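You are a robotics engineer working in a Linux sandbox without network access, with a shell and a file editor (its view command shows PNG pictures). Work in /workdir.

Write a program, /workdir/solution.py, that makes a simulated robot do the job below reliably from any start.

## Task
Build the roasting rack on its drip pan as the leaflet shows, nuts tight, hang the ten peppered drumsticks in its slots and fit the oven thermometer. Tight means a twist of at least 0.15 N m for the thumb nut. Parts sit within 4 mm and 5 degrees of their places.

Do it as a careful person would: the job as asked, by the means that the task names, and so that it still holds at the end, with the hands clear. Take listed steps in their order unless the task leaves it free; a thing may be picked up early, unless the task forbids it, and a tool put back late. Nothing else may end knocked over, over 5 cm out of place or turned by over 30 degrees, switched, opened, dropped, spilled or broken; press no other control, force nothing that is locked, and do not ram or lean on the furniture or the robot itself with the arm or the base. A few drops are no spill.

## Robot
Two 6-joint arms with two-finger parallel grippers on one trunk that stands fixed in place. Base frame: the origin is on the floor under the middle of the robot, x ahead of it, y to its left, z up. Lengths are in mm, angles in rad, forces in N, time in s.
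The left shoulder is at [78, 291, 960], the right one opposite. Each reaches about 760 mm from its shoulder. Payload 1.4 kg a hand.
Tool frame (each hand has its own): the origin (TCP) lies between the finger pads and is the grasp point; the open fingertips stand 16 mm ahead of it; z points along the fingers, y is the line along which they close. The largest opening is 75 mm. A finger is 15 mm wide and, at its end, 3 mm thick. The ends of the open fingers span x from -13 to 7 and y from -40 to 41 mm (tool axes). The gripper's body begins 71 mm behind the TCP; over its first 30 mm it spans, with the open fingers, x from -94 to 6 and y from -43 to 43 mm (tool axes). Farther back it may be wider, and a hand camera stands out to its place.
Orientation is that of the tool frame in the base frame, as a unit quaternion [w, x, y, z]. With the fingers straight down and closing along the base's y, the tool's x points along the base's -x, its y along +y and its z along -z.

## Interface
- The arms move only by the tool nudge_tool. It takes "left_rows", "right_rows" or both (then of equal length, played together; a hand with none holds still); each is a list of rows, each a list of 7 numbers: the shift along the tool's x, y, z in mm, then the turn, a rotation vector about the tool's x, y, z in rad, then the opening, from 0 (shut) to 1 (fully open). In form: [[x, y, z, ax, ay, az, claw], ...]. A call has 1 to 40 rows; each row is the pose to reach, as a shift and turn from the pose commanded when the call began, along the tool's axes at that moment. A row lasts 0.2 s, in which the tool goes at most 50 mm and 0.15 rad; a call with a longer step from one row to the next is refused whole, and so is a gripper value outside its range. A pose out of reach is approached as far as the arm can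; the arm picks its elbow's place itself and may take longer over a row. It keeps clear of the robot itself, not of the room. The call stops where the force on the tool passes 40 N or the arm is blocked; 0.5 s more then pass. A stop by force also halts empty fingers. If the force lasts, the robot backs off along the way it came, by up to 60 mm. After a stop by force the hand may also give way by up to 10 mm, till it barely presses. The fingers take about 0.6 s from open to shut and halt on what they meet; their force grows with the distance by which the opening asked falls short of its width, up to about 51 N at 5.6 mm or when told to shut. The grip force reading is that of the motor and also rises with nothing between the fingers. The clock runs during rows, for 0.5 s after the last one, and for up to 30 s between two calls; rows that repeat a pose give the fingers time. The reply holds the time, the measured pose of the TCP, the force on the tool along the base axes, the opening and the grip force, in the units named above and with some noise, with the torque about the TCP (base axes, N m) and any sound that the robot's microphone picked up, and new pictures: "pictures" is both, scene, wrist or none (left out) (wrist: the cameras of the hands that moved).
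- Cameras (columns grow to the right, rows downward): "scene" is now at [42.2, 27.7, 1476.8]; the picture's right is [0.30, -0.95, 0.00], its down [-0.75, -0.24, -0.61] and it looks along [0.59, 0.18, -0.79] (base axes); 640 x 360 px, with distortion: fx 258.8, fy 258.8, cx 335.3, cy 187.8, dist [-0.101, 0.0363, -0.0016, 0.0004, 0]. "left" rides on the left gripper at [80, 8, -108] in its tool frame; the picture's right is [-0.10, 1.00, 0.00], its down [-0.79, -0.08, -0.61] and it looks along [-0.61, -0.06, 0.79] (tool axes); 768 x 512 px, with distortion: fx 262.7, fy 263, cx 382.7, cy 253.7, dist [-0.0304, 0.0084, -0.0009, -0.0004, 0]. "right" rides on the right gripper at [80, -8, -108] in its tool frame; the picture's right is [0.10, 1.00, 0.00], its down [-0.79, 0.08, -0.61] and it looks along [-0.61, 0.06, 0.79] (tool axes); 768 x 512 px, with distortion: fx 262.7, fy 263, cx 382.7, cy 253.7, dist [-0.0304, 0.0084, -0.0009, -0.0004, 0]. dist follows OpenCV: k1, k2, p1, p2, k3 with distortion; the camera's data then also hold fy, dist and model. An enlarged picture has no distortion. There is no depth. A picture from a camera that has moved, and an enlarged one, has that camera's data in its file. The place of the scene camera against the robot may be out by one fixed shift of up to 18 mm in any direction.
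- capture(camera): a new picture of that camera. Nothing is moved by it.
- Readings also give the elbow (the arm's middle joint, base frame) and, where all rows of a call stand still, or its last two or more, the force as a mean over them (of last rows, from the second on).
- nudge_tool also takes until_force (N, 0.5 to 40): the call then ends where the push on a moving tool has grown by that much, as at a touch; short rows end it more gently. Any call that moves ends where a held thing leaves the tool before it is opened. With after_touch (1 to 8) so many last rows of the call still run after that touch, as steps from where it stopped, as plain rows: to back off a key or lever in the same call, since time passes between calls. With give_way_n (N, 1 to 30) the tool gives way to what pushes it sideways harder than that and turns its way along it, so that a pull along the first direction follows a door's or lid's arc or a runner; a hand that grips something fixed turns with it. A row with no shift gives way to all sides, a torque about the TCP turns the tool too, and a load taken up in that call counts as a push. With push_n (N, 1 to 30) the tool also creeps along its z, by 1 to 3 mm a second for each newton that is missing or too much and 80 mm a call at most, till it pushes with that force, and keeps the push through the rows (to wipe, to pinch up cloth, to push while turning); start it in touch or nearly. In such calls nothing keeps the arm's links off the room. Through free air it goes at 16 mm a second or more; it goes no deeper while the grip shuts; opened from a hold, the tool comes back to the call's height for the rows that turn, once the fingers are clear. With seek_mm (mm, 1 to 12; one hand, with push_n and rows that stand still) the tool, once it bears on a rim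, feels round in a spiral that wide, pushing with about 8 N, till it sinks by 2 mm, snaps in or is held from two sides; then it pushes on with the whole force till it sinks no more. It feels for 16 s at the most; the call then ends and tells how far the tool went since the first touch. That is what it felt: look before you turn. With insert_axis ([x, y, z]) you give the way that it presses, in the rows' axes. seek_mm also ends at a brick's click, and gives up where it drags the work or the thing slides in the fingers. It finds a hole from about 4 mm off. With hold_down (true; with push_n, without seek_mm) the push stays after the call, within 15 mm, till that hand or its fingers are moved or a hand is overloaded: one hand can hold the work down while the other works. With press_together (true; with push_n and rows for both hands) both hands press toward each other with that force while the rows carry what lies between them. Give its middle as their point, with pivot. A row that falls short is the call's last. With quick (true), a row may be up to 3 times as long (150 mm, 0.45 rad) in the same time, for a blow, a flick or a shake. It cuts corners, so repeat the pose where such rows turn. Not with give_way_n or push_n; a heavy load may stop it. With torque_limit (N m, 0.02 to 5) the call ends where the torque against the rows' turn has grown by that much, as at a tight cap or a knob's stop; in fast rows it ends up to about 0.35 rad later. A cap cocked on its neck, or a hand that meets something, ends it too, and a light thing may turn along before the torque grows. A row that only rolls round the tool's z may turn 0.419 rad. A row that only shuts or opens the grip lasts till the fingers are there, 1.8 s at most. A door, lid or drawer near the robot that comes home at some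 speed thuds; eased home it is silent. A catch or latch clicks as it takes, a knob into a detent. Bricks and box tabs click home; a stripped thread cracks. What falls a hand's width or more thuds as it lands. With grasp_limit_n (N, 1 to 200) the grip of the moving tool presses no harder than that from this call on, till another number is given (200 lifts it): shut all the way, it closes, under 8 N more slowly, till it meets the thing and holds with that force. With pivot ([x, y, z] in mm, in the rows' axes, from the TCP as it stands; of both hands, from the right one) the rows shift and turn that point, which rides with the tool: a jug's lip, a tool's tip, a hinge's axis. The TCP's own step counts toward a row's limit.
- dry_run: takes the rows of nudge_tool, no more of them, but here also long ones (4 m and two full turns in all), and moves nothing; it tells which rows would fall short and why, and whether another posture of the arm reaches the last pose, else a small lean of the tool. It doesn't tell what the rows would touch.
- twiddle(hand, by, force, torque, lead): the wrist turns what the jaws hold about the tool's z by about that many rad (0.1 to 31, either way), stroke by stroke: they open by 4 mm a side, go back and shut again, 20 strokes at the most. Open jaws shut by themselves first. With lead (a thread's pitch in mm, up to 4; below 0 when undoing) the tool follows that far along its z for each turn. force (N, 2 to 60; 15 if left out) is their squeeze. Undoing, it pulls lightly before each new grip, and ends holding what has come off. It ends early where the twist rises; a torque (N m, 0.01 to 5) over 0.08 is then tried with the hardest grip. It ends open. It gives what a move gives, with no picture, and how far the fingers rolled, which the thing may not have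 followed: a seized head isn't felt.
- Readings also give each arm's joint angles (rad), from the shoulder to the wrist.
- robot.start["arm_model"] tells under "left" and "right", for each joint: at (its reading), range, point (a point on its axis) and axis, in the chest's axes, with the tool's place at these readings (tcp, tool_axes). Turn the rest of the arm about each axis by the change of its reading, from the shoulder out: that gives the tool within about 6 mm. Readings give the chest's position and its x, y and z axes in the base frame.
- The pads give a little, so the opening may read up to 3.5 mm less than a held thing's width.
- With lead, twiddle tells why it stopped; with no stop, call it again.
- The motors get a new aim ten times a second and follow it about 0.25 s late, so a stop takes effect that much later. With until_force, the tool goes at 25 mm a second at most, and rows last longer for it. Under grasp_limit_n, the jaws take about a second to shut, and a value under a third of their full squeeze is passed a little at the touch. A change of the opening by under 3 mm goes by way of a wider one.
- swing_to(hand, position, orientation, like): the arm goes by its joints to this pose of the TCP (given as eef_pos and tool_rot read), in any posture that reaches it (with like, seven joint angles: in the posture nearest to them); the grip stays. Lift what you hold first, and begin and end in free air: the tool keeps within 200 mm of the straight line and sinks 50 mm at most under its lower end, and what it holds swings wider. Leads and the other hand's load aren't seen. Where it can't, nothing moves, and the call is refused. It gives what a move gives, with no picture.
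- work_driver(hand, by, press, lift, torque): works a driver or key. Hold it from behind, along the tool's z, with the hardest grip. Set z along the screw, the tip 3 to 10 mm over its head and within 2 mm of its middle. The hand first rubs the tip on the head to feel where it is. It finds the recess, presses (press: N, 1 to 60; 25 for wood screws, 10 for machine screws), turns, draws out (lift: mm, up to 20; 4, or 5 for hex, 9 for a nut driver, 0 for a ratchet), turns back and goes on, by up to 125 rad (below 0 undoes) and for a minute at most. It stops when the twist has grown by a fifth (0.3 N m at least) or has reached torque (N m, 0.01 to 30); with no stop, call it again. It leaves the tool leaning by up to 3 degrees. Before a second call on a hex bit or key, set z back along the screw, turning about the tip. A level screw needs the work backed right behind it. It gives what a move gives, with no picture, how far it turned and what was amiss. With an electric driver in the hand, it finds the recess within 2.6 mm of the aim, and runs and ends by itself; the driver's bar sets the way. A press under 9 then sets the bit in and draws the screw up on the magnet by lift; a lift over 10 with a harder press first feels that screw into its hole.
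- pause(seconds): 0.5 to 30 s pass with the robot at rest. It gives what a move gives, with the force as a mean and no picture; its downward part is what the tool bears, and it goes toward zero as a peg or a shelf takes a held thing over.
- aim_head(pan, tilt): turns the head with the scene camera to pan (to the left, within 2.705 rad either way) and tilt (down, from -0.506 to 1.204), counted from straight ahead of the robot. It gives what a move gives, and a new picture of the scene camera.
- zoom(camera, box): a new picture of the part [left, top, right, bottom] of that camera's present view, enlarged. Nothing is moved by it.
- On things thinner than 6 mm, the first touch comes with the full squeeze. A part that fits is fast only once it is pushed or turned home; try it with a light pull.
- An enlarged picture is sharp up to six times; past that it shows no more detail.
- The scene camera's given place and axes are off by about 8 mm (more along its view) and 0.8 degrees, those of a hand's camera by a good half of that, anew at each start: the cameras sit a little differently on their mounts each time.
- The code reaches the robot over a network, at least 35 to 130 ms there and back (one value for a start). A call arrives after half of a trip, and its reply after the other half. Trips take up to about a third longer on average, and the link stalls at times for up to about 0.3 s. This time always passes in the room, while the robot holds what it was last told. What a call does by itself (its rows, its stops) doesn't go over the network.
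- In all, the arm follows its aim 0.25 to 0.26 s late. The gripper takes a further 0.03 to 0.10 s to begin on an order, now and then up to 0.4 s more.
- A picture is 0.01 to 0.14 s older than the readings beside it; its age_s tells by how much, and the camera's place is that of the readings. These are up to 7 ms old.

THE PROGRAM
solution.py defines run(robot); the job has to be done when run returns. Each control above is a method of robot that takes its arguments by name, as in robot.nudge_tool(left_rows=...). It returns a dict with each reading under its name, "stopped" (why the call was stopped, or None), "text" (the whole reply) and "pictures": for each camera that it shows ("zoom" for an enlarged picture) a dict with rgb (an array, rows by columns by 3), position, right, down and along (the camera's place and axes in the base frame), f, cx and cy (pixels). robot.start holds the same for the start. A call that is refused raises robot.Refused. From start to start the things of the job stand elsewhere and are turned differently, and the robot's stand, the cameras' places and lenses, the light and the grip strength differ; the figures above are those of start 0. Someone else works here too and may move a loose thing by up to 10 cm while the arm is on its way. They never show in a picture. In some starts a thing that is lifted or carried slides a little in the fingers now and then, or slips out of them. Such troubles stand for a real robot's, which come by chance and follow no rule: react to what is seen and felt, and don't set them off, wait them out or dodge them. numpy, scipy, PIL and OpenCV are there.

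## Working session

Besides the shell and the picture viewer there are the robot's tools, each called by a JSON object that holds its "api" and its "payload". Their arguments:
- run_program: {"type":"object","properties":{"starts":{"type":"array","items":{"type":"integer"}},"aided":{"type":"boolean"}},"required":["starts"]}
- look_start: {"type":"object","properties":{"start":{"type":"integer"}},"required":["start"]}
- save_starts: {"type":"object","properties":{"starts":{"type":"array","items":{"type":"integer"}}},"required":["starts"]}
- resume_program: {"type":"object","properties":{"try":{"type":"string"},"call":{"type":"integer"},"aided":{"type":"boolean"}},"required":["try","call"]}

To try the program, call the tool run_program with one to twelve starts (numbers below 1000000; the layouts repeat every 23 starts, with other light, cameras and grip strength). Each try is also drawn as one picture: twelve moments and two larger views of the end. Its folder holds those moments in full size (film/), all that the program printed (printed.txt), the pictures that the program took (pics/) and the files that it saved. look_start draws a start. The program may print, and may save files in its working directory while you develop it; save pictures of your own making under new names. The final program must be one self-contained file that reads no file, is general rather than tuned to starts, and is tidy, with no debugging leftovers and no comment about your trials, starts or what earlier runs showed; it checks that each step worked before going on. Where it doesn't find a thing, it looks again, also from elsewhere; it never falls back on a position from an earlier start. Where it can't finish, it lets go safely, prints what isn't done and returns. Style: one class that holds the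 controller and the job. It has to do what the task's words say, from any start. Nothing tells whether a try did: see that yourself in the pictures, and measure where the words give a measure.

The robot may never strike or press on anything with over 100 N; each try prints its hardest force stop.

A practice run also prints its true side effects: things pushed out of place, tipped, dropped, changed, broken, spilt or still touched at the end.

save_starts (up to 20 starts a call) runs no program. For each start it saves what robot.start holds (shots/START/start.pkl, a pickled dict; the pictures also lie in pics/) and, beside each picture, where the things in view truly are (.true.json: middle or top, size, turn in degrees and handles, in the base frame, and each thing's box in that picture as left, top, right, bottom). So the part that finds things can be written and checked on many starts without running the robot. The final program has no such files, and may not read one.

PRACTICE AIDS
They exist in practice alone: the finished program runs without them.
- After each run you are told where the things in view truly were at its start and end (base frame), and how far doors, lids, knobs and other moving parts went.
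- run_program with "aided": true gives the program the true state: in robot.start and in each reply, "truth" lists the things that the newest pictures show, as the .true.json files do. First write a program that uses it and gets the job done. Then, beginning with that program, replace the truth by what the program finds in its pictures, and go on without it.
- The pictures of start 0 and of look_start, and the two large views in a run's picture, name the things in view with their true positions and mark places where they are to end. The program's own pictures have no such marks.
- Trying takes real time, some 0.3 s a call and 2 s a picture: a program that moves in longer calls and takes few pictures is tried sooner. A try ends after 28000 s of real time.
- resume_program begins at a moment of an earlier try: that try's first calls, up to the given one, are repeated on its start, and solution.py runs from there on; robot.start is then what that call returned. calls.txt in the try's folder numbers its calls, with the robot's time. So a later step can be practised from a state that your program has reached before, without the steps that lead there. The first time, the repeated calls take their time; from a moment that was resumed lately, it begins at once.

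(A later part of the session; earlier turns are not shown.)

```bash
cd /workdir/src; cat a_geo.py; cat ../dev/dbg.py
```

```text
"""Builds the drumstick roaster: legs, plate, thumb nuts, drumsticks and thermometer.

All places are kept in the site frame, which goes with the drip pan: its origin lies on the floor
under the pan's middle, x runs along the pan away from the robot and z points up.
Lengths are in mm, angles in rad.
Every hand picture is matched to the edges of the kit, which keeps a model of each arm's errors
up to date; moves are planned through that model against boxes that stand for the things around.
"""
from contextlib import suppress
from types import SimpleNamespace as Record

import cv2
import numpy as np
from scipy.sparse.csgraph import dijkstra
from scipy.spatial.transform import Rotation

DEG = np.pi / 180
UP = np.array([0., 0., 1.])
HANDS = ("left", "right")

# The arm: six joints, mirrored so that both arms share one set of equations.
MIRROR = {"left": -1, "right": 1}
SHOULDER = {"left": np.array([60., 300., 960.]), "right": np.array([60., -300., 960.])}
JOINT_AXES = (2, 1, 1, 1, 0, 2)
JOINT_OFFSETS = np.array([[0, 0, 0], [20, 0, 0], [0, 0, 264], [-60, 0, 245], [0, 0, 74], [0, 0, 0.]])
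TOOL_OFFSET = np.array([44, 0, 166.3])
FOREARM, FOREARM_BEND = np.hypot(60, 245), np.arctan2(60, 245)
JOINT_LOW = np.array([-2.583, -1.535, FOREARM_BEND + 0.2, -1.535, -1.535, -2.059])
JOINT_HIGH = np.array([2.583, 2.059, 3.054, 1.535, 1.535, 2.059])
LINK_MASSES = ((1, 1.47, (0, 0, 132)), (2, 0.98, (-30, 0, 122)), (3, 0.47, (0, 0, 37)),
               (4, 0.4, (0, 0, 20)), (5, 0.5, (5, 0, 85)))
FULL_OPENING, JAW_ROOM, REGRASP_COST = 75.0, 16.0, 1.5
CAMERA_PLACE, CAMERA_AXIS = np.array([80., 0, -108]), np.array([-0.61, 0, 0.79])

# The arm's errors, as (usual value, spread). Per joint, in degrees: offset, sag per N m, slack
# that gravity takes up, slack behind the motor, and a part that changes from pose to pose.
# Then the shift of the shoulder, and the shift and turn of the camera on its mount.
ERROR_PRIOR = np.hstack([
    np.array([[0, -0.7, 0.7, 0.7, 0, 0], [1.0, 0.8, 0.8, 2.5, 1.5, 2.5]]) * DEG,
    np.array([[0, 0.07, -0.05, 0.5, 1, 0], [0, 0.02, 0.15, 0.3, 1.5, 0]]) * DEG,
    np.array([[0, 0, 0, 0.12, 0.15, 0.6], [0, 0, 0, 0.1, 0.25, 0.5]]) * DEG,
    np.array([[-0.14, -0.07, -0.03, -0.03, -0.1, -0.07], [0.04, 0.04, 0.03, 0.03, 0.04, 0.04]]) * DEG,
    np.array([[0, 0, 0, 0, 0, 0], [0.07, 0.06, 0.08, 0.12, 0.15, 0.2]]) * DEG,
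    [[0, 0, 0], [14, 12, 7]],
    [[0, 0, 0], [4, 4, 4]],
    np.array([[0, 0, 0], [0.5, 0.5, 0.5]]) * DEG])
PASSING, SHOULDER_SHIFT, MOUNT = slice(24, 30), slice(30, 33), slice(33, 39)

# Postures for measuring them: degrees aside from the pan, reach, height, and the lean, roll and tilt of the hand.
VIEWPOINTS = np.array([[0, 330, 1010, 5, 0, 0], [25, 380, 990, 12, 55, 0], [-5, 330, 990, 5, -50, 0],
                       [15, 470, 985, 40, 10, 0], [30, 330, 980, 0, 20, 25], [0, 400, 985, 20, -10, -20]])
HEAD = np.array([20., 0, 1480])

# The kit.
TABLE_TOP, MAT_TOP, PAN_FLOOR, PAN_RIM, SOCKET_TOP = 740.0, 749.8, 754.0, 768.8, 779.1
MAT_HALF, PAN_HALF, PLATE_HALF = (170, 440), (166.5, 92.5), (158, 70)
CORNERS = np.array([[143., 45], [143, -45], [-143, 45], [-143, -45]])
HOLES = np.c_[CORNERS, np.zeros(4)]
LEG_HALF, LEG_LENGTH, STUD_LENGTH = 6.0, 150.0, 16.0
PLATE_THICKNESS, BOSS_RADIUS, BOSS_HEIGHT = 3.0, 12.0, 27.0
PLATE_TOP = PAN_FLOOR + LEG_LENGTH + PLATE_THICKNESS
SLOTS, SLOT_SEAT = np.array([108., 54, 0, -54, -108]), 44.5
KNUCKLE, STEM_LENGTH = 8.0, 68.0
THREAD_LENGTH, THREAD_PITCH, NUT_OPENING = 6.3, 1.0, 42.0
TABLE = (-210, -590), (350, 520)
MAT_COLOUR = np.array([1.61, 1, 0.96])

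# Turning a nut: the squeeze that runs it down to the last bit of the thread, the squeeze that turns it on,
# and the twist, in N m over the arm's own friction, that it must resist then.
RUNNING_SQUEEZE, LAST_THREAD, TESTING_SQUEEZE, TIGHT_TWIST = 18, 0.62, 36, 0.22
# The squeeze under which a drumstick swings straight.
LOOSE_SQUEEZE = 1.5
# The ground is taken to lie a little lower than it does, so that fingertips may brush it.
BRUSH, ATTEMPTS = 3.5, 8


def frame(origin=(0, 0, 0), axes=np.eye(3)):
    """Pose matrices from origins and axes, of which either may be a stack."""
    origin, axes = np.asarray(origin, float), np.asarray(axes, float)
    pose = np.zeros(np.broadcast_shapes(origin.shape[:-1], axes.shape[:-2]) + (4, 4))
    pose[..., :3, :3], pose[..., :3, 3], pose[..., 3, 3] = axes, origin, 1
    return pose


def inverse(pose):
    return np.linalg.inv(pose)


def placed(pose, points):
    return np.asarray(points, float) @ np.swapaxes(pose[..., :3, :3], -1, -2) + pose[..., None, :3, 3]


def turn(vector):
    vector = np.array(vector, float)
    return Rotation.from_rotvec(vector.reshape(-1, 3)).as_matrix().reshape(vector.shape + (3,))


def turn_of(axes):
    return Rotation.from_matrix(axes).as_rotvec()


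def spin(axis, angle):
    """Turns about the x, y or z axis."""
    i, j = (axis + 1) % 3, (axis + 2) % 3
    axes = np.zeros(np.shape(angle) + (3, 3))
    axes[..., axis, axis] = 1
    axes[..., i, i] = axes[..., j, j] = np.cos(angle)
    axes[..., j, i], axes[..., i, j] = np.sin(angle), -np.sin(angle)
    return axes


def shifted(pose, shift):
    return frame(pose[..., :3, 3] + shift, pose[..., :3, :3])


def nudged(pose, change):
    """The pose shifted, and turned about its own origin, along the outer axes."""
    return frame(pose[:3, 3] + change[:3], turn(change[3:6]) @ pose[:3, :3])


def difference(goal, pose):
    return np.r_[goal[:3, 3] - pose[:3, 3], turn_of(goal[:3, :3] @ pose[:3, :3].T)]


def between(start, goal, count):
    change = difference(goal, start)
    return np.array([nudged(start, change * k / count) for k in range(1, count + 1)])


def pointing(heading, lean):
    """Tool axes with level jaws: the fingers point down, leant forward along the heading."""
    return spin(2, heading) @ spin(1, np.pi - np.asarray(lean))


def heading_of(tool):
    return np.arctan2(-tool[0, 1], tool[1, 1])


def lean_of(tool):
    return np.arctan2(-tool[2, 0], -tool[2, 2])


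def unit(vectors):
    return vectors / np.maximum(np.linalg.norm(vectors, axis=-1, keepdims=True), 1e-9)


def grid(*values):
    return [column.ravel() for column in np.meshgrid(*values, indexing="ij")]


def eased(count):
    """Shares of a way that is gone in about this many rows, with a gentle start and end."""
    return np.r_[0.4, np.arange(1, count) + 0.2, count, count + 0.4] / (count + 0.4)


def over_pan(points):
    return (np.abs(points[..., :2]) < np.add(PAN_HALF, 15)).all(-1)


def link_frames(joints):
    """The frames of the six links and the tool, from the shoulder."""
    frames, pose = [], np.eye(4)
    for k in range(6):
        pose = pose @ frame(JOINT_OFFSETS[k], spin(JOINT_AXES[k], joints[..., k]))
        frames.append(pose)
    return frames + [pose @ frame(TOOL_OFFSET)]


def joints_for(tool):
    """The joint angles for tool poses given from the shoulder; NaN where out of reach."""
    wrist = tool[..., :3, 3] - tool[..., :3, :3] @ TOOL_OFFSET
    swing = np.arctan2(wrist[..., 1], wrist[..., 0])
    axes = spin(2, -swing) @ tool[..., :3, :3]
    pitch = (np.arctan2(axes[..., 0, 2], axes[..., 2, 2]) + np.pi / 4) % (2 * np.pi) - np.pi / 4
    out = np.hypot(wrist[..., 0], wrist[..., 1]) - 20 - 74 * np.sin(pitch)
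    height = wrist[..., 2] - 74 * np.cos(pitch)
    cosine = (out ** 2 + height ** 2 - 264 ** 2 - FOREARM ** 2) / (2 * 264 * FOREARM)
    bend = np.arccos(np.where(np.abs(cosine) <= 1, cosine, np.nan))
    upper = np.arctan2(out, height) - np.arctan2(FOREARM * np.sin(bend), 264 + FOREARM * cosine)
    elbow = bend + FOREARM_BEND
    return np.stack([swing, upper, elbow, pitch - upper - elbow, -np.arcsin(np.clip(axes[..., 1, 2], -1, 1)),
                     np.arctan2(axes[..., 1, 0], axes[..., 1, 1])], -1)


def joint_margin(joints):
    """How far the joints are from their ends; near full stretch, 100 mm of reach to spare count as 1 rad."""
    spare = 0.645 * ((joints[..., 2] - FOREARM_BEND) ** 2 - 0.04)
    return np.nan_to_num(np.minimum(np.minimum(joints - JOINT_LOW, JOINT_HIGH - joints).min(-1), spare), nan=-1)


def gravity_torques(joints, load):
    frames = link_frames(joints)
    torques = np.zeros(joints.shape)
    for link, mass, centre in LINK_MASSES + ((6, load, (0, 0, 0)),):
        centre = placed(frames[link], [centre])[..., 0, :]
        for k in range(min(link, 5) + 1):
            moment = np.cross(centre - frames[k][..., :3, 3], -9.81e-3 * mass * UP)
            torques[..., k] += (moment * frames[k][..., :3, JOINT_AXES[k]]).sum(-1)
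    return torques


def friction_play(torques):
    """How far each joint trails its command while it moves."""
    return np.array([3, 4.5, 6, 8, 8, 7]) * 1e-3 + np.abs(torques) * np.array([0, 0.9, 0.9, 1.5, 0, 0]) * 1e-3


def load_lead(joints, load):
    """How far a load pulls each joint from its command."""
    return (gravity_torques(joints, 0) - gravity_torques(joints, load)) / np.array([150, 150, 130, 80, 40, 40])


def balls_along(start, end, radius, count):
    return np.c_[np.linspace(start, end, count), np.full(count, radius)]


def gripper_balls(hand, opening):
    """Balls (x, y, z, radius) that fill the hand, in the tool frame."""
    balls = []
    for z, thickness, back, count in ((14, 3.4, -5, 3), (8, 4, -10, 3), (2, 5, -16, 4), (-5, 7, -22, 4),
                                      (-13, 9, -29, 4), (-22, 13, -37, 4), (-33, 18, -50, 4), (-52, 32, -92, 4)):
        radius = thickness / 2
        for y in (-opening / 2 - radius, opening / 2 + radius):
            balls.append(balls_along((6 - radius, y, z), (back + radius, y, z), radius, count))
    balls += [balls_along((-80, y, -84), (-8, y, -84), 17, 4) for y in (-30, 0, 30)]
    balls += [balls_along((-44, 0, -112), (-44, 0, -166), 32, 3), balls_along((-4, 0, -120), (64, 0, -120), 9, 6),
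              [[85, -8 * MIRROR[hand], -116, 17]]]
    return np.vstack(balls)


ARM_BALLS = ((2, balls_along((-55, 0, 30), (-60, 0, 245), 42, 5)),
             (3, np.array([[0, 0, 37, 38], [-58, 0, 74, 40], [-20, 0, 74, 36]])))


def box(pose, half, radius=0.0):
    """An obstacle: a box of these half sizes, swollen by a radius."""
    extent = np.abs(pose[:3, :3]) @ half + radius
    return Record(into=inverse(pose), half=np.array(half, float), radius=radius, low=pose[:3, 3] - extent, high=pose[:3, 3] + extent)


def corners_of(low, high):
    return np.array(grid(*zip(low, high)), float).T


def block(low, high, pose=np.eye(4)):
    low, high = np.array(low, float), np.array(high, float)
    return box(pose @ frame((low + high) / 2), (high - low) / 2)


def robot_boxes(chest):
    """The trunk and the neck, from a pose midway between the shoulders."""
    return [box(chest @ frame((-60, 0, -260)), (150, 380, 270)), box(chest @ frame((-60, 0, 240)), (90, 60, 400))]


def pan_boxes():
    x, y = PAN_HALF
    return ([block((-x, -y, TABLE_TOP), (x, y, PAN_FLOOR))]
            + [block((-x, side - 2, TABLE_TOP), (x, side + 2, PAN_RIM)) for side in (2 - y, y - 2)]
            + [block((end - 2, -y, TABLE_TOP), (end + 2, y, PAN_RIM)) for end in (2 - x, x - 2)])


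def distances(points, boxes, most=75.0):
    """From each point, of a list or a stack of lists, to the nearest box."""
    nearest = np.full(points.shape[:-1], most)
    lists = points.reshape(-1, *points.shape[-2:])
    low, high = lists.min(0, initial=1e4) - most, lists.max(0, initial=-1e4) + most
    for each in boxes:
        near = ((high > each.low) & (low < each.high)).all(1)
        if near.any():
            excess = np.abs(points[..., near, :] @ each.into[:3, :3].T + each.into[:3, 3]) - each.half
            outside, deepest = np.maximum(excess, 0), np.maximum(np.maximum(excess[..., 0], excess[..., 1]), excess[..., 2])
            gap = np.sqrt(np.einsum("...i,...i", outside, outside)) + np.minimum(deepest, 0) - each.radius
            nearest[..., near] = np.minimum(nearest[..., near], gap)
    return nearest


def in_sight(eye, points, boxes):
    """Which points no box hides from the eye."""
    if not len(boxes):
        return np.ones(len(points), bool)
    into, reach = np.array([each.into for each in boxes]), np.array([[each.half + each.radius] for each in boxes])
    start = placed(into, [eye])
    span = placed(into, points) - start + 1e-9
    first, second = (-reach - start) / span, (reach - start) / span
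    enter, leave = np.minimum(first, second).max(2), np.maximum(first, second).min(2)
    return ~((enter < leave) & (leave > 0) & (enter < 1 - 4 / np.linalg.norm(span, axis=2))).any(0)

import pickle, base64, zlib, time, traceback, os
np.set_printoptions(precision=1,suppress=True,linewidth=170)
LAY={0: [440, 495, 635, -286], 1: [440, 395, 609, -346], 2: [440, 495, 635, -196], 3: [440, 395, 619, -311], 4: [440, 445, 530, -255], 5: [490, 495, 289, -444], 6: [390, 395, 541, -346], 7: [390, 495, 269, -222], 8: [490, 395, 669, -457], 9: [490, 395, 657, -372], 10: [490, 345, 781, -470], 11: [490, 345, 324, -424], 12: [490, 295, 326, -383], 13: [490, 395, 496, -505], 14: [440, 345, 269, -382], 15: [490, 295, 571, -380], 16: [490, 345, 766, -437], 17: [490, 395, 683, -329], 18: [390, 445, 606, -130], 19: [490, 345, 670, -356], 20: [440, 395, 568, -503], 21: [490, 395, 338, -317], 22: [390, 445, 557, -348]}
LAST=['']
def _logged(f):
    def g(*a,**k):
        r=f(*a,**k); LAST[0]='%d %.2f'%(r.hits,r.share); return r
    return g
fit_edges=_logged(fit_edges); refit=_logged(refit)
class TimeUp(BaseException): pass
class Debug(RackBuilder):
    cap=1e9; keeping=True
    def layout(s):
        k=np.array([v for nm in('plate','therm') for v in ([t['centre'] for t in s.truth if nm in t['name']]+[[np.nan]*3])[0][:2]])
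        n=min(LAY,key=lambda n:np.nansum(np.abs(k-LAY[n]))); return n if np.nansum(np.abs(k-LAY[n]))<6 else -1
    def __init__(s,robot):
        s.n=0; s.t=0; s.tag=''; s.pending=[]; s.logf=open('log.txt','w'); os.makedirs('v',exist_ok=True); s.truth={}; s.true_pan=None
        if robot.start['t']<1:
            RackBuilder.__init__(s,robot)
            for t in s.truth:
                if 'plate' in t['name']: s.true_pan=np.array([t['centre'][0],t['centre'][1]-365,0])
        s.robot=robot; s.troubles=(Trouble,robot.Refused)
        for st in RESUME:
            st=pickle.loads(zlib.decompress(base64.b64decode(st)))
            if all(np.linalg.norm(st['arms'][h].read[:3,3]-robot.start[h+'_eef_pos'])<1.5 for h in HANDS) and abs(st['t']-robot.start['t'])<60:
                s.__dict__.update(st); s.note(robot.start); s.say('resumed at',s.n)
                for p in s.parts: p.kind=globals()[p.kind.upper()]
                break
        else:
            assert not RESUME or robot.start['t']<1,'no state'
    def say(s,*a):
        print('[%d %.0fs]'%(s.n,s.t),*a,file=s.logf,flush=True)
    def note(s,r):
        s.t=r.get('t',s.t)
        if r.get('truth'): s.truth=r['truth']
        return RackBuilder.note(s,r)
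    def call(s,control,**k):
        s.flush()
        if s.t>s.cap: raise TimeUp
        try: r=RackBuilder.call(s,control,**k)
        except s.robot.Refused as e: s.say('  REFUSED',control,str(e)[:200]); raise
        s.n+=1
        extra=[l[:230] for l in r['text'].split('\n') if l and not l.startswith(('t:','left_','right_','chest','head','left joints allow','right joints allow','picture','Picture'))]
        if control not in('capture','zoom','aim_head') and (r.get('stopped') or extra): s.say('  !',control,extra or r.get('stopped'))
        return r
    def keep(s,v,cam):
        if s.keeping: s.pending.append((v,cam,s.n,s.tag))
        return v
    def flush(s):
        for v,cam,n,tag in s.pending:
            d=dict(png=cv2.imencode('.jpg',v.image[...,::-1],[1,95])[1],focal=v.focal,centre=v.centre,pose=v.pose,cam=cam,tag=tag,t=s.t,gains=s.gains[cam],mask=None if v.mask is None else cv2.imencode('.png',v.mask)[1])
            if cam in HANDS: a=s.arms[cam]; d.update(tool=s.tool(cam),width=a.width,hold=None if a.part is None else (a.part.kind.name,inverse(s.tool(cam))@s.held(cam)))
            d['parts']=[(p.kind.name,p.pose) for p in s.parts if p.pose is not None]; d['extra']=getattr(v,'extra',[])
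            pickle.dump(d,open('v/%04d.pkl'%n,'wb'))
        s.pending=[]
    def mark(s,kind,pose):
        if s.pending: s.pending[-1][0].extra=getattr(s.pending[-1][0],'extra',[])+[(kind.name,pose)]
    def picture(s,c): return s.keep(RackBuilder.picture(s,c),c)
    def enlarged(s,c,*a,**k): return s.keep(RackBuilder.enlarged(s,c,*a,**k),c)
    def panorama(s,*a,**k): return s.keep(RackBuilder.panorama(s,*a,**k),'scene')
    def desc(s,k,p): return '%s t%.0f y%.0f'%(middle_of(k,p).round(1),np.arccos(np.clip(p[2,2],-1,1))/DEG,np.arctan2(p[1,2],p[0,2])/DEG)
    def hl(s,T): return 'h%d l%d r%d'%(heading_of(T)/DEG,np.arctan2(-T[2,0],-T[2,2])/DEG,np.arcsin(T[2,1])/DEG)
    def overview(s,kinds):
        RackBuilder.overview(s,kinds)
        for k in kinds: s.say('stock',k.name,' '.join(s.desc(k,p.pose) for p in s.known(k)))
    def take_stock(s,view,kind,spots):
        m=s.missing(kind); RackBuilder.take_stock(s,view,kind,spots)
        if m!=s.missing(kind) and view.image.shape[1]==768: s.say('  hand found',kind.name,s.desc(kind,s.parts[-1].pose))
    def balance(s,c,v): RackBuilder.balance(s,c,v); s.say('gains',c,(s.gains[c]*100).round())
    def follow_pan(s,m): RackBuilder.follow_pan(s,m); p=inverse(s.mat); s.say('PAN',m[:2,3],'%.2f'%(turn_of(m[:3,:3])[2]/DEG),'total',p[:2,3],'%.2f'%(turn_of(p[:3,:3])[2]/DEG))
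    def face(s,p): return s.keep(RackBuilder.face(s,p),'scene')
    def reclaim(s,k,g): s.say('  reclaim?'); RackBuilder.reclaim(s,k,g)
    def aim_hand(s,p,*a):
        h=RackBuilder.aim_hand(s,p,*a); s.say('  aim_hand',np.round(p),h); return h
    def fit(s,kind,place):
        s.tag=kind.name; s.say('STEP',kind.name,place[:3,3]); RackBuilder.fit(s,kind,place)
    def pick_up(s,move):
        part=move.part
        s.say('PICK',move.hand,part.kind.name,s.desc(part.kind,part.pose),'at',move.height,'d%.0f'%np.linalg.norm(placed(part.pose,[move.height*UP])[0]-move.tool[:3,3]),s.hl(move.tool),'->',move.place[:3,3].round(),'t%d'%(np.arccos(np.clip(move.place[2,2],-1,1))/DEG),s.hl(move.end))
        r=RackBuilder.pick_up(s,move); s.rep(move.hand,'  picked %s'%r); return r
    def close_look(s,hand,part):
        r=RackBuilder.close_look(s,hand,part); s.say('  close',r,s.desc(part.kind,part.pose)); return r
    def check_hold(s,hand,*a,**k):
        h=inverse(s.tool(hand))@s.held(hand); v=RackBuilder.check_hold(s,hand,*a,**k); p=s.arms[hand].hold; d=difference(p,h); kind=s.arms[hand].part.kind
        s.mark(kind,s.tool(hand)@p); s.say('  hold',LAST[0],d[:3],d[3:]/DEG,'w',s.arms[hand].width,'tilt %.1f'%(np.arccos(np.clip((s.tool(hand)@p)[2,2],-1,1))/DEG)); return v
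    def straightened(s,hand,goal,tool):
        r=RackBuilder.straightened(s,hand,goal,tool); s.say('  straight',s.hl(tool),'->',s.hl(r),'askew %.1f'%(np.arccos(min(1,(r@s.arms[hand].hold)[2,2]))/DEG),'kn',knuckle_of(s.arms[hand].hold)); return r
    def plumb(s,hand,tool,a,b,*r,**k):
        A=s.arms[hand]; pt=A.hold[:,3]; p0=((s.tool(hand)-tool)@pt)[:3]
        RackBuilder.plumb(s,hand,tool,a,b,*r,**k)
        if b<a: s.say('  plumb %.0f>%.0f'%(a,b),'aim',(tool@pt)[:2],'from',p0,'to',((s.tool(hand)-tool)@pt)[:3],'F',A.force.round())
    def sight_mouth(s,hand,view,place):
        p=RackBuilder.sight_mouth(s,hand,view,place); s.say('  mouth',LAST[0],(p-place)[:3,3])
        if s.pending: s.pending[-1][0].extra=[('mouth '+s.arms[hand].part.kind.name,p)]
        return p
    def true(s,name,near=None):
        out=[(placed(s.mat,[np.array(t['centre'])-s.true_pan])[0].round(1).tolist(),t['yaw'],t['tilt']) for t in s.truth if name in t['name']] if s.true_pan is not None else []
        return out if near is None else sorted(out,key=lambda o:np.linalg.norm(o[0]-near))[:1]
    def sight_plate(s,hand,view):
        pose=s.held(hand); r=RackBuilder.sight_plate(s,hand,view); p=s.held(hand); d=difference(p,pose); s.mark(PLATE,p)
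        s.say('  plate',LAST[0],p[:3,3],(turn_of(p[:3,:3])/DEG*100).round()/100,'moved',d[:3],d[3:]/DEG,'top %.1f'%(r[:,2].max()-923)); return r
    def sight_fitted(s,part,camera,view):
        f=RackBuilder.sight_fitted(s,part,camera,view); s.mark(part.kind,f.pose); d=difference(f.pose,part.pose)
        s.say('  fitted',part.kind.name,camera,'%.2f'%f.score,f.pose[:3,3],'off',d[:3],d[3:]/DEG,'TRUE',s.true(part.kind.name,part.pose[:3,3])); return f
    def learn_errors(s,hand,slopes,fit):
        T=s.tool(hand); RackBuilder.learn_errors(s,hand,slopes,fit); d=difference(s.tool(hand),T)
        s.say('  look',hand,fit.hits,'%.2f'%fit.share,d[:3],d[3:]/DEG)
    def look(s,hand,*a,**k):
        v=RackBuilder.look(s,hand,*a,**k)
        if not v.matched: s.say('  look',hand,'UNMATCHED')
        return v
    def settle(s,hand,goal,tol,tips=((0,0,10),),**k):
        n=s.n; RackBuilder.settle(s,hand,goal,tol,tips,**k)
        if tol and s.n-n>1: s.say('  settle',s.n-n,(placed(s.tool(hand),tips)-placed(goal,tips))[0])
    def recover(s):
        tb=traceback.format_exc().split('\n'); s.say('RECOVER',tb[-2],[l.split(', in ')[-1] for l in tb if ', in ' in l]); RackBuilder.recover(s)
    def stroke_plan(s,nut,seat):
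        p=RackBuilder.stroke_plan(s,nut,seat); s.say('  strokes',p.hand,'lean %d from %d span %d'%(p.lean/DEG,p.first/DEG,(p.first-p.last)/DEG)); return p
    def run_down(s,plan,nut):
        s.rounds=[]; z=nut.pose[2,3]
        try: RackBuilder.run_down(s,plan,nut)
        finally: s.say('  run %.1f>%.1f'%(z,nut.pose[2,3]),len(s.rounds)//2,' | '.join(s.rounds[::2][:2]+s.rounds[::2][-5:]))
    def test_stroke(s,plan,nut,idle=None):
        s.rounds=[]; r=RackBuilder.test_stroke(s,plan,nut,idle); s.say('  test','idle' if idle is None else (r[-1]-idle[len(r)-1]).round(2),'z %.2f'%(nut.pose[2,3]-PLATE_TOP),'drift',plan.drift[:2],' | '.join(s.rounds[:-1])); return r
    def lay_nearer(s,hand):
        RackBuilder.lay_nearer(s,hand); s.say('  laid at',s.desc(DRUMSTICK,s.arms[hand].source))
    def go_round(s,plan,start,end,step,**k):
        RackBuilder.go_round(s,plan,start,end,step,**k); a=s.arms[plan.hand]; tool=s.tool(plan.hand)
        aside=np.linalg.norm((tool - nut_holds(shifted(plan.seat,plan.drift), heading_of(tool), plan.lean))[:2] @ [-2, 0, 9, 1])
        s.rounds.append('T%d l%.0f a%.0f w%.0f'%(a.torque[2]*100,(heading_of(tool)-end+np.pi)%(2*np.pi)/DEG-180,aside,a.width))
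    def rep(s,hand,tag,goal=None):
        a=s.arms[hand]; T=s.tool(hand); d=None if goal is None else difference(T,goal)
        s.say(tag,hand,T[:3,3],*(() if goal is None else ('off',d[:3],d[3:]/DEG)),'F',a.force,'w',a.width)
    def checkpoint(s,name):
        s.call('pause',seconds=0.5)
        st={k:v for k,v in s.__dict__.items() if k not in('robot','logf','pending','truth','troubles','cap')}
        for p in s.parts: p.kind=p.kind.name
        blob=pickle.dumps(st)
        for p in s.parts: p.kind=globals()[p.kind.upper()]
        open('cp_%s.txt'%name,'w').write(base64.b64encode(zlib.compress(blob)).decode()); s.say('CHECKPOINT',name,s.n)
    def steps(s,steps):
        for kind,place in steps:
            if not s.done(kind,place): s.insist(s.fit,kind,place)
def run(robot):
    t0=time.time(); s=Debug(robot)
    try: experiment(s)
    except TimeUp: s.say('TIME UP')
    except Exception:
        s.say(traceback.format_exc()); print(traceback.format_exc()[-300:])
    s.flush(); s.say('END real %.0f cpu %.0f'%(time.time()-t0,time.process_time()))
```

```bash
cd /workdir/dev; cat ed.py mk.py x13.py x12.py; sed -n 1,200p mock.py; ls t*.py | tail -20
```

```text
def sub(f,a,b,cnt=1):
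    f='/workdir/src/'+f if '/' not in f else f
    s=open(f).read(); assert a in s,(f,a); open(f,'w').write(s.replace(a,b) if cnt==0 else s.replace(a,b,cnt))
def swap(f,start,end,new):
    f='/workdir/src/'+f if '/' not in f else f
    s=open(f).read(); i=s.index(start); j=s.index(end,i+1) if end else len(s); open(f,'w').write(s[:i]+new+s[j:])
import sys,glob
src=''.join(open(f).read() for f in sorted(glob.glob('/workdir/src/[a-y]_*.py')))
if len(sys.argv)==1: out=src+open('/workdir/src/z_run.py').read()
else:
    st=[open(f).read() for p in sys.argv[2:] for f in glob.glob('/workdir/runs/'+p)]
    out=src+'RESUME=%r\n'%st+open('/workdir/dev/dbg.py').read()+open('/workdir/dev/'+sys.argv[1]).read()
compile(out,'solution.py','exec'); open('/workdir/solution.py','w').write(out)
import time; print(time.strftime('%H:%M'),len(out.split('\n')),'lines')
def experiment(s):
    s.say('layout',s.layout()); s.cap=2300
    which=s.layout()%4; made=set()
    class Short(Debug):
        def fit(s,kind,goal):
            name={'nut':'plate','drumstick':'nuts','thermometer':'hung'}.get(kind.name)
            if name and name not in made: made.add(name); s.checkpoint(name)
            Debug.fit(s,kind,goal)
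        def tighten(s,nut,seat):
            if np.linalg.norm(seat[:2,3]-CORNERS[which])<5: return Debug.tighten(s,nut,seat)
            nut.tight=True
    s.__class__=Short
    try: s.work()
    finally:
        s.cap=1e9; s.face(RACK); s.say('FINAL',s.true('drum'),s.true('therm'),s.true('nut'),s.true('leg'),s.true('plate')); print([k.name for k,g in STEPS if not s.done(k,g)])
def experiment(s):
    s.say('layout',s.layout()); s.cap=420
    def grab(kind,goal):
        s.tag='thermometer'; s.find((kind,))
        part=s.known(kind)
        move=s.next_move(kind,goal)
        for _ in range(4):
            if s.pick_up(move): break
            move=s.next_move(kind,goal)
        if move.final:
            s.check_hold(move.hand); s.face(RACK); s.say('HELD',s.true('therm')); s.put_back(move.hand)
        else: s.set_down(move.hand,move.end,move.place)
        s.park(); s.face(RACK); s.say('FINAL',s.true('therm')); print('moved',s.true('therm'))
    try:
        s.insist(s.get_ready); s.insist(grab,*STEPS[-1])
    except Trouble as e: print('FAILED',e)
from load import *
def desc(p): return '%s t%d y%d'%(middle_of(p.kind,p.pose).round().astype(int),np.arccos(np.clip(p.pose[2,2],-1,1))/DEG,np.arctan2(p.pose[1,2],p.pose[0,2])/DEG)
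def hl(T): return 'h%d l%d r%d'%(heading_of(T)/DEG,np.arctan2(-T[2,0],-T[2,2])/DEG,np.arcsin(T[2,1])/DEG)
PANS={0:(440,130),1:(440,30),2:(440,130),3:(440,30),4:(440,80),5:(490,130),6:(390,30),7:(390,130),8:(490,30),9:(490,30),10:(490,-20),11:(490,-20),12:(490,-70),13:(490,30),14:(440,-20),15:(490,-70),16:(490,-20),17:(490,30),18:(390,80),19:(490,-20)}
class MockRobot:
    class Refused(Exception): pass
    def __init__(s):
        s.start=pickle.load(open('/workdir/shots/0/start.pkl','rb')); s.t=0; s.n=0; s.w={h:75. for h in HANDS}; s.between={h:0 for h in HANDS}; s.seated=lambda:False
        s.pose={h:frame(s.start[h+'_eef_pos'],Rotation.from_quat(np.roll(s.start[h+'_tool_rot'],-1)).as_matrix()) for h in HANDS}
    def reply(s):
        r=dict(t=s.t,stopped=None,text=''); s.n+=1
        for h in HANDS:
            r.update({h+'_eef_pos':s.pose[h][:3,3],h+'_tool_rot':np.roll(Rotation.from_matrix(s.pose[h][:3,:3]).as_quat(),1),h+'_gripper_width':s.w[h],h+'_ft_force':[0,0,0],h+'_wrist_torque':[0,0,0.5*(20<s.w[h]<25)]})
        return r
    def nudge_tool(s,**k):
        json.dumps(k)
        for h in HANDS:
            rows=k.get(h+'_rows')
            if rows:
                rows=np.array(rows); assert len(rows)<=40 and np.isfinite(rows).all()
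                w=max(rows[-1,6]*75,s.between[h]); s.t+=0.2*len(rows)+0.6+0.8*(abs(w-s.w[h])>1)
                s.pose[h]=s.pose[h]@frame(rows[-1,:3],turn(rows[-1,3:6])); s.w[h]=w
        r=s.reply()
        if 'torque_limit' in k and s.seated(): r['stopped']='torque'
        return r
    def pause(s,seconds): s.t+=seconds; return s.reply()
    def swing_to(s,**k): json.dumps(k); return s.reply()
import load;  load.friction_play=lambda t:0*t; load.load_lead=lambda j,l:0*j
THERM={4:(90,-335,772,90,-100),6:(175,-354,762,90,59),0:(185.3,-417.4,753,162,179),1:(201.5,-374.4,761.8,89,4),2:(174.6,-346.4,767.9,65,-140),3:(145.2,-340.8,777.7,64,179),7:(-82.3,-356.9,772.8,73,0),11:(-195.3,-416.7,762,93,-156),12:(-151.3,-283.5,771.7,91,69),14:(-144,-364,777.7,64,-8),16:(303,-428,763,73,-13),18:(191.9,-188.4,761.9,92,137)}
LEAF={0:(231,-28,8),1:(275,-4,-2.5),3:(231,-52,-1),5:(235,0,-4),6:(247,-60,3.5),7:(231,-28,-2.5),9:(267,-64,11),11:(267,0,-16),12:(223,-68,-1),14:(275,-36,-1),16:(243,-32,8),18:(207,4,2)}
def leaf(v): x,y,a=LEAF.get(v.n,(225,-30,0)); return frame((x,y,742),spin(2,a*DEG)@spin(1,-60*DEG))
load.find_leaflet=leaf
class Mock(RackBuilder):
    quiet=False
    def __init__(s,n,nuts=()):
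        RackBuilder.__init__(s,MockRobot()); s.n=n; s.nuts=nuts; s.pics=0; s.picks={}
        for a in s.arms.values(): a.errors[18:24]=0
    def say(s,*a):
        if not s.quiet: print('   [%ds]'%s.robot.t,*a)
    def find_site(s): s.pics+=1; s.site=frame((*PANS[s.n],0)); s.leaflet=leaf(s)
    def balance(s,*a): pass
    def face(s,p): s.pics+=1; return Record(pose=frame((-400,0,1480)))
    def sight_mouth(s,h,v,p): s.pics+=1; return p
    def calibrate(s,h): pass
    def look(s,h,*a,**k): s.pics+=1
    def survey(s,p): s.pics+=2; return Record()
    def sight_plate(s,h,v): s.pics+=1; p=s.held(h); return placed(p,HOLES*np.sign(p[0,0]))
    def sight_fitted(s,part,c,v): s.pics+=1; return Record(score=1,pose=part.pose)
    def close_look(s,h,p,*a,**k): s.pics+=2; return True
    def check_hold(s,*a,**k): s.pics+=2; s.arms[a[0]].hold=inverse(s.tool(a[0]))@s.held(a[0]); return Record(pose=s.camera(a[0]))
    def tighten(s,nut,goal):
        t=s.robot.t; p=s.stroke_plan(nut,goal)
        RackBuilder.tighten(s,nut,goal); s.say('   strokes',p.hand,'lean %d from %d span %d'%(p.lean/DEG,p.first/DEG,(p.first-p.last)/DEG),'%ds'%(s.robot.t-t))
    def reclaim(s,*a): s.pics+=3
    def recover(s):
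        import traceback; s.say('RECOVER',traceback.format_exc().split('\n')[-2],[l.split(', in ')[-1] for l in traceback.format_exc().split('\n') if ', in ' in l]); RackBuilder.recover(s)
    def overview(s,kinds):
        def add(k,p): s.parts.append(Record(kind=k,pose=p,fitted=False,tight=False,allowance=0))
        if PLATE in kinds:
            add(PLATE,frame((0,365,764.5))); add(POST,frame((116,-367,750)))
            for x in(-35,30):
                for y in(-335,-400): add(LEG,frame((x,y,750)))
            for x in(-141,-65,-3,73,134):
                for k in(-1,1): add(DRUMSTICK,posed(DRUMSTICK,np.array([x,k*232,768.5]),spin(2,-k*np.pi/2)@spin(1,93*DEG)))
        if THERMOMETER in kinds and s.missing(THERMOMETER):
            t=[t for t in truth0(s.n) if 'therm' in t['name']][0]; A=spin(2,(t['yaw']+180)*DEG)@spin(1,t['tilt']*DEG)
            q=THERM.get(s.n)
            add(THERMOMETER,posed(THERMOMETER,np.array(q[:3]),spin(2,q[4]*DEG)@spin(1,q[3]*DEG)) if q else frame(np.array(t['centre'])-[*PANS[s.n],0]-40*A[:,2],A))
        if NUT in kinds and s.missing(NUT):
            rs=np.random.default_rng(s.n); nuts=list(s.nuts)
            for p in pickle.load(open('/workdir/dev/nuts.pkl','rb')).get(s.n,[]) if not nuts else (): add(NUT,p)
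            while s.missing(NUT):
                x,y,t,yaw=nuts.pop() if nuts else (rs.uniform(-190,200),rs.uniform(-500,-295),rs.choice([0,0,90,90,180]),rs.uniform(0,360))
                g=750 if abs(x)<170 and abs(y)<440 else 740
                if s.nuts or distances(np.array([[x,y,g+10.]]),s.boxes(skip=('ground',)))[0]>25: add(NUT,posed(NUT,np.array([x,y,g+{0:10,180:5,90:12}[t]]),spin(2,yaw*DEG)@spin(1,t*DEG)))
    def pick_up(s,move):
        s.robot.between[move.hand]=move.width-1; part=move.part; s.picks[part.kind.name]=s.picks.get(part.kind.name,0)+1
        if part.kind.name in SHOW: s.say('pick',move.hand,part.kind.name,desc(part),'at',move.height,hl(move.tool),'->',(move.place[:3,3]).round(),'t%d'%(np.arccos(move.place[2,2])/DEG),hl(move.end))
        return RackBuilder.pick_up(s,move)
    def draw_back(s,h): s.robot.between[h]=23 if s.parts and any(p.kind is NUT and p.fitted and not p.tight for p in s.parts) else 0; RackBuilder.draw_back(s,h)
    def test_stroke(s,plan,*a): s.robot.between[plan.hand]=23; return RackBuilder.test_stroke(s,plan,*a)
SHOW=('nut','drumstick','thermometer')
NUTS={1:[(82,-337,0,0),(136,-315,0,0),(-19,-474,0,0),(-85,-493,0,0)],5:[(-141,-326,0,0),(68,-303,0,0),(-57,-443,0,0),(206,-374,180,0)],7:[(183,-331,0,0),(90,-476,0,0),(-20,-486,0,0),(-181,-415,90,180)],
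      10:[(-42,-491,0,0),(-176,-448,0,0),(190,-420,0,0),(85,-395,0,0)],16:[(79,-320,0,0),(-129,-481,0,0),(64,-458,0,0),(-2,-399,0,0)],18:[(132,-307,0,0),(134,-444,0,0),(-121,-408,0,0),(0,-445,0,0)]}
if __name__=='__main__':
  for n in map(int,sys.argv[1:]):
    t=time.time(); b=Mock(n,NUTS.get(n,())); print(n,PANS[n])
    b.work()
    print('   sim %ds calls %d pics %d cpu %ds'%(b.robot.t,b.robot.n,b.pics,time.time()-t),b.picks,flush=True)
t74.py
t75.py
t76.py
t77.py
t78.py
t79.py
t8.py
t80.py
t81.py
t9.py
t90.py
t91.py
t92.py
t93.py
t94.py
t95.py
t96.py
t97.py
t98.py
t99.py
```

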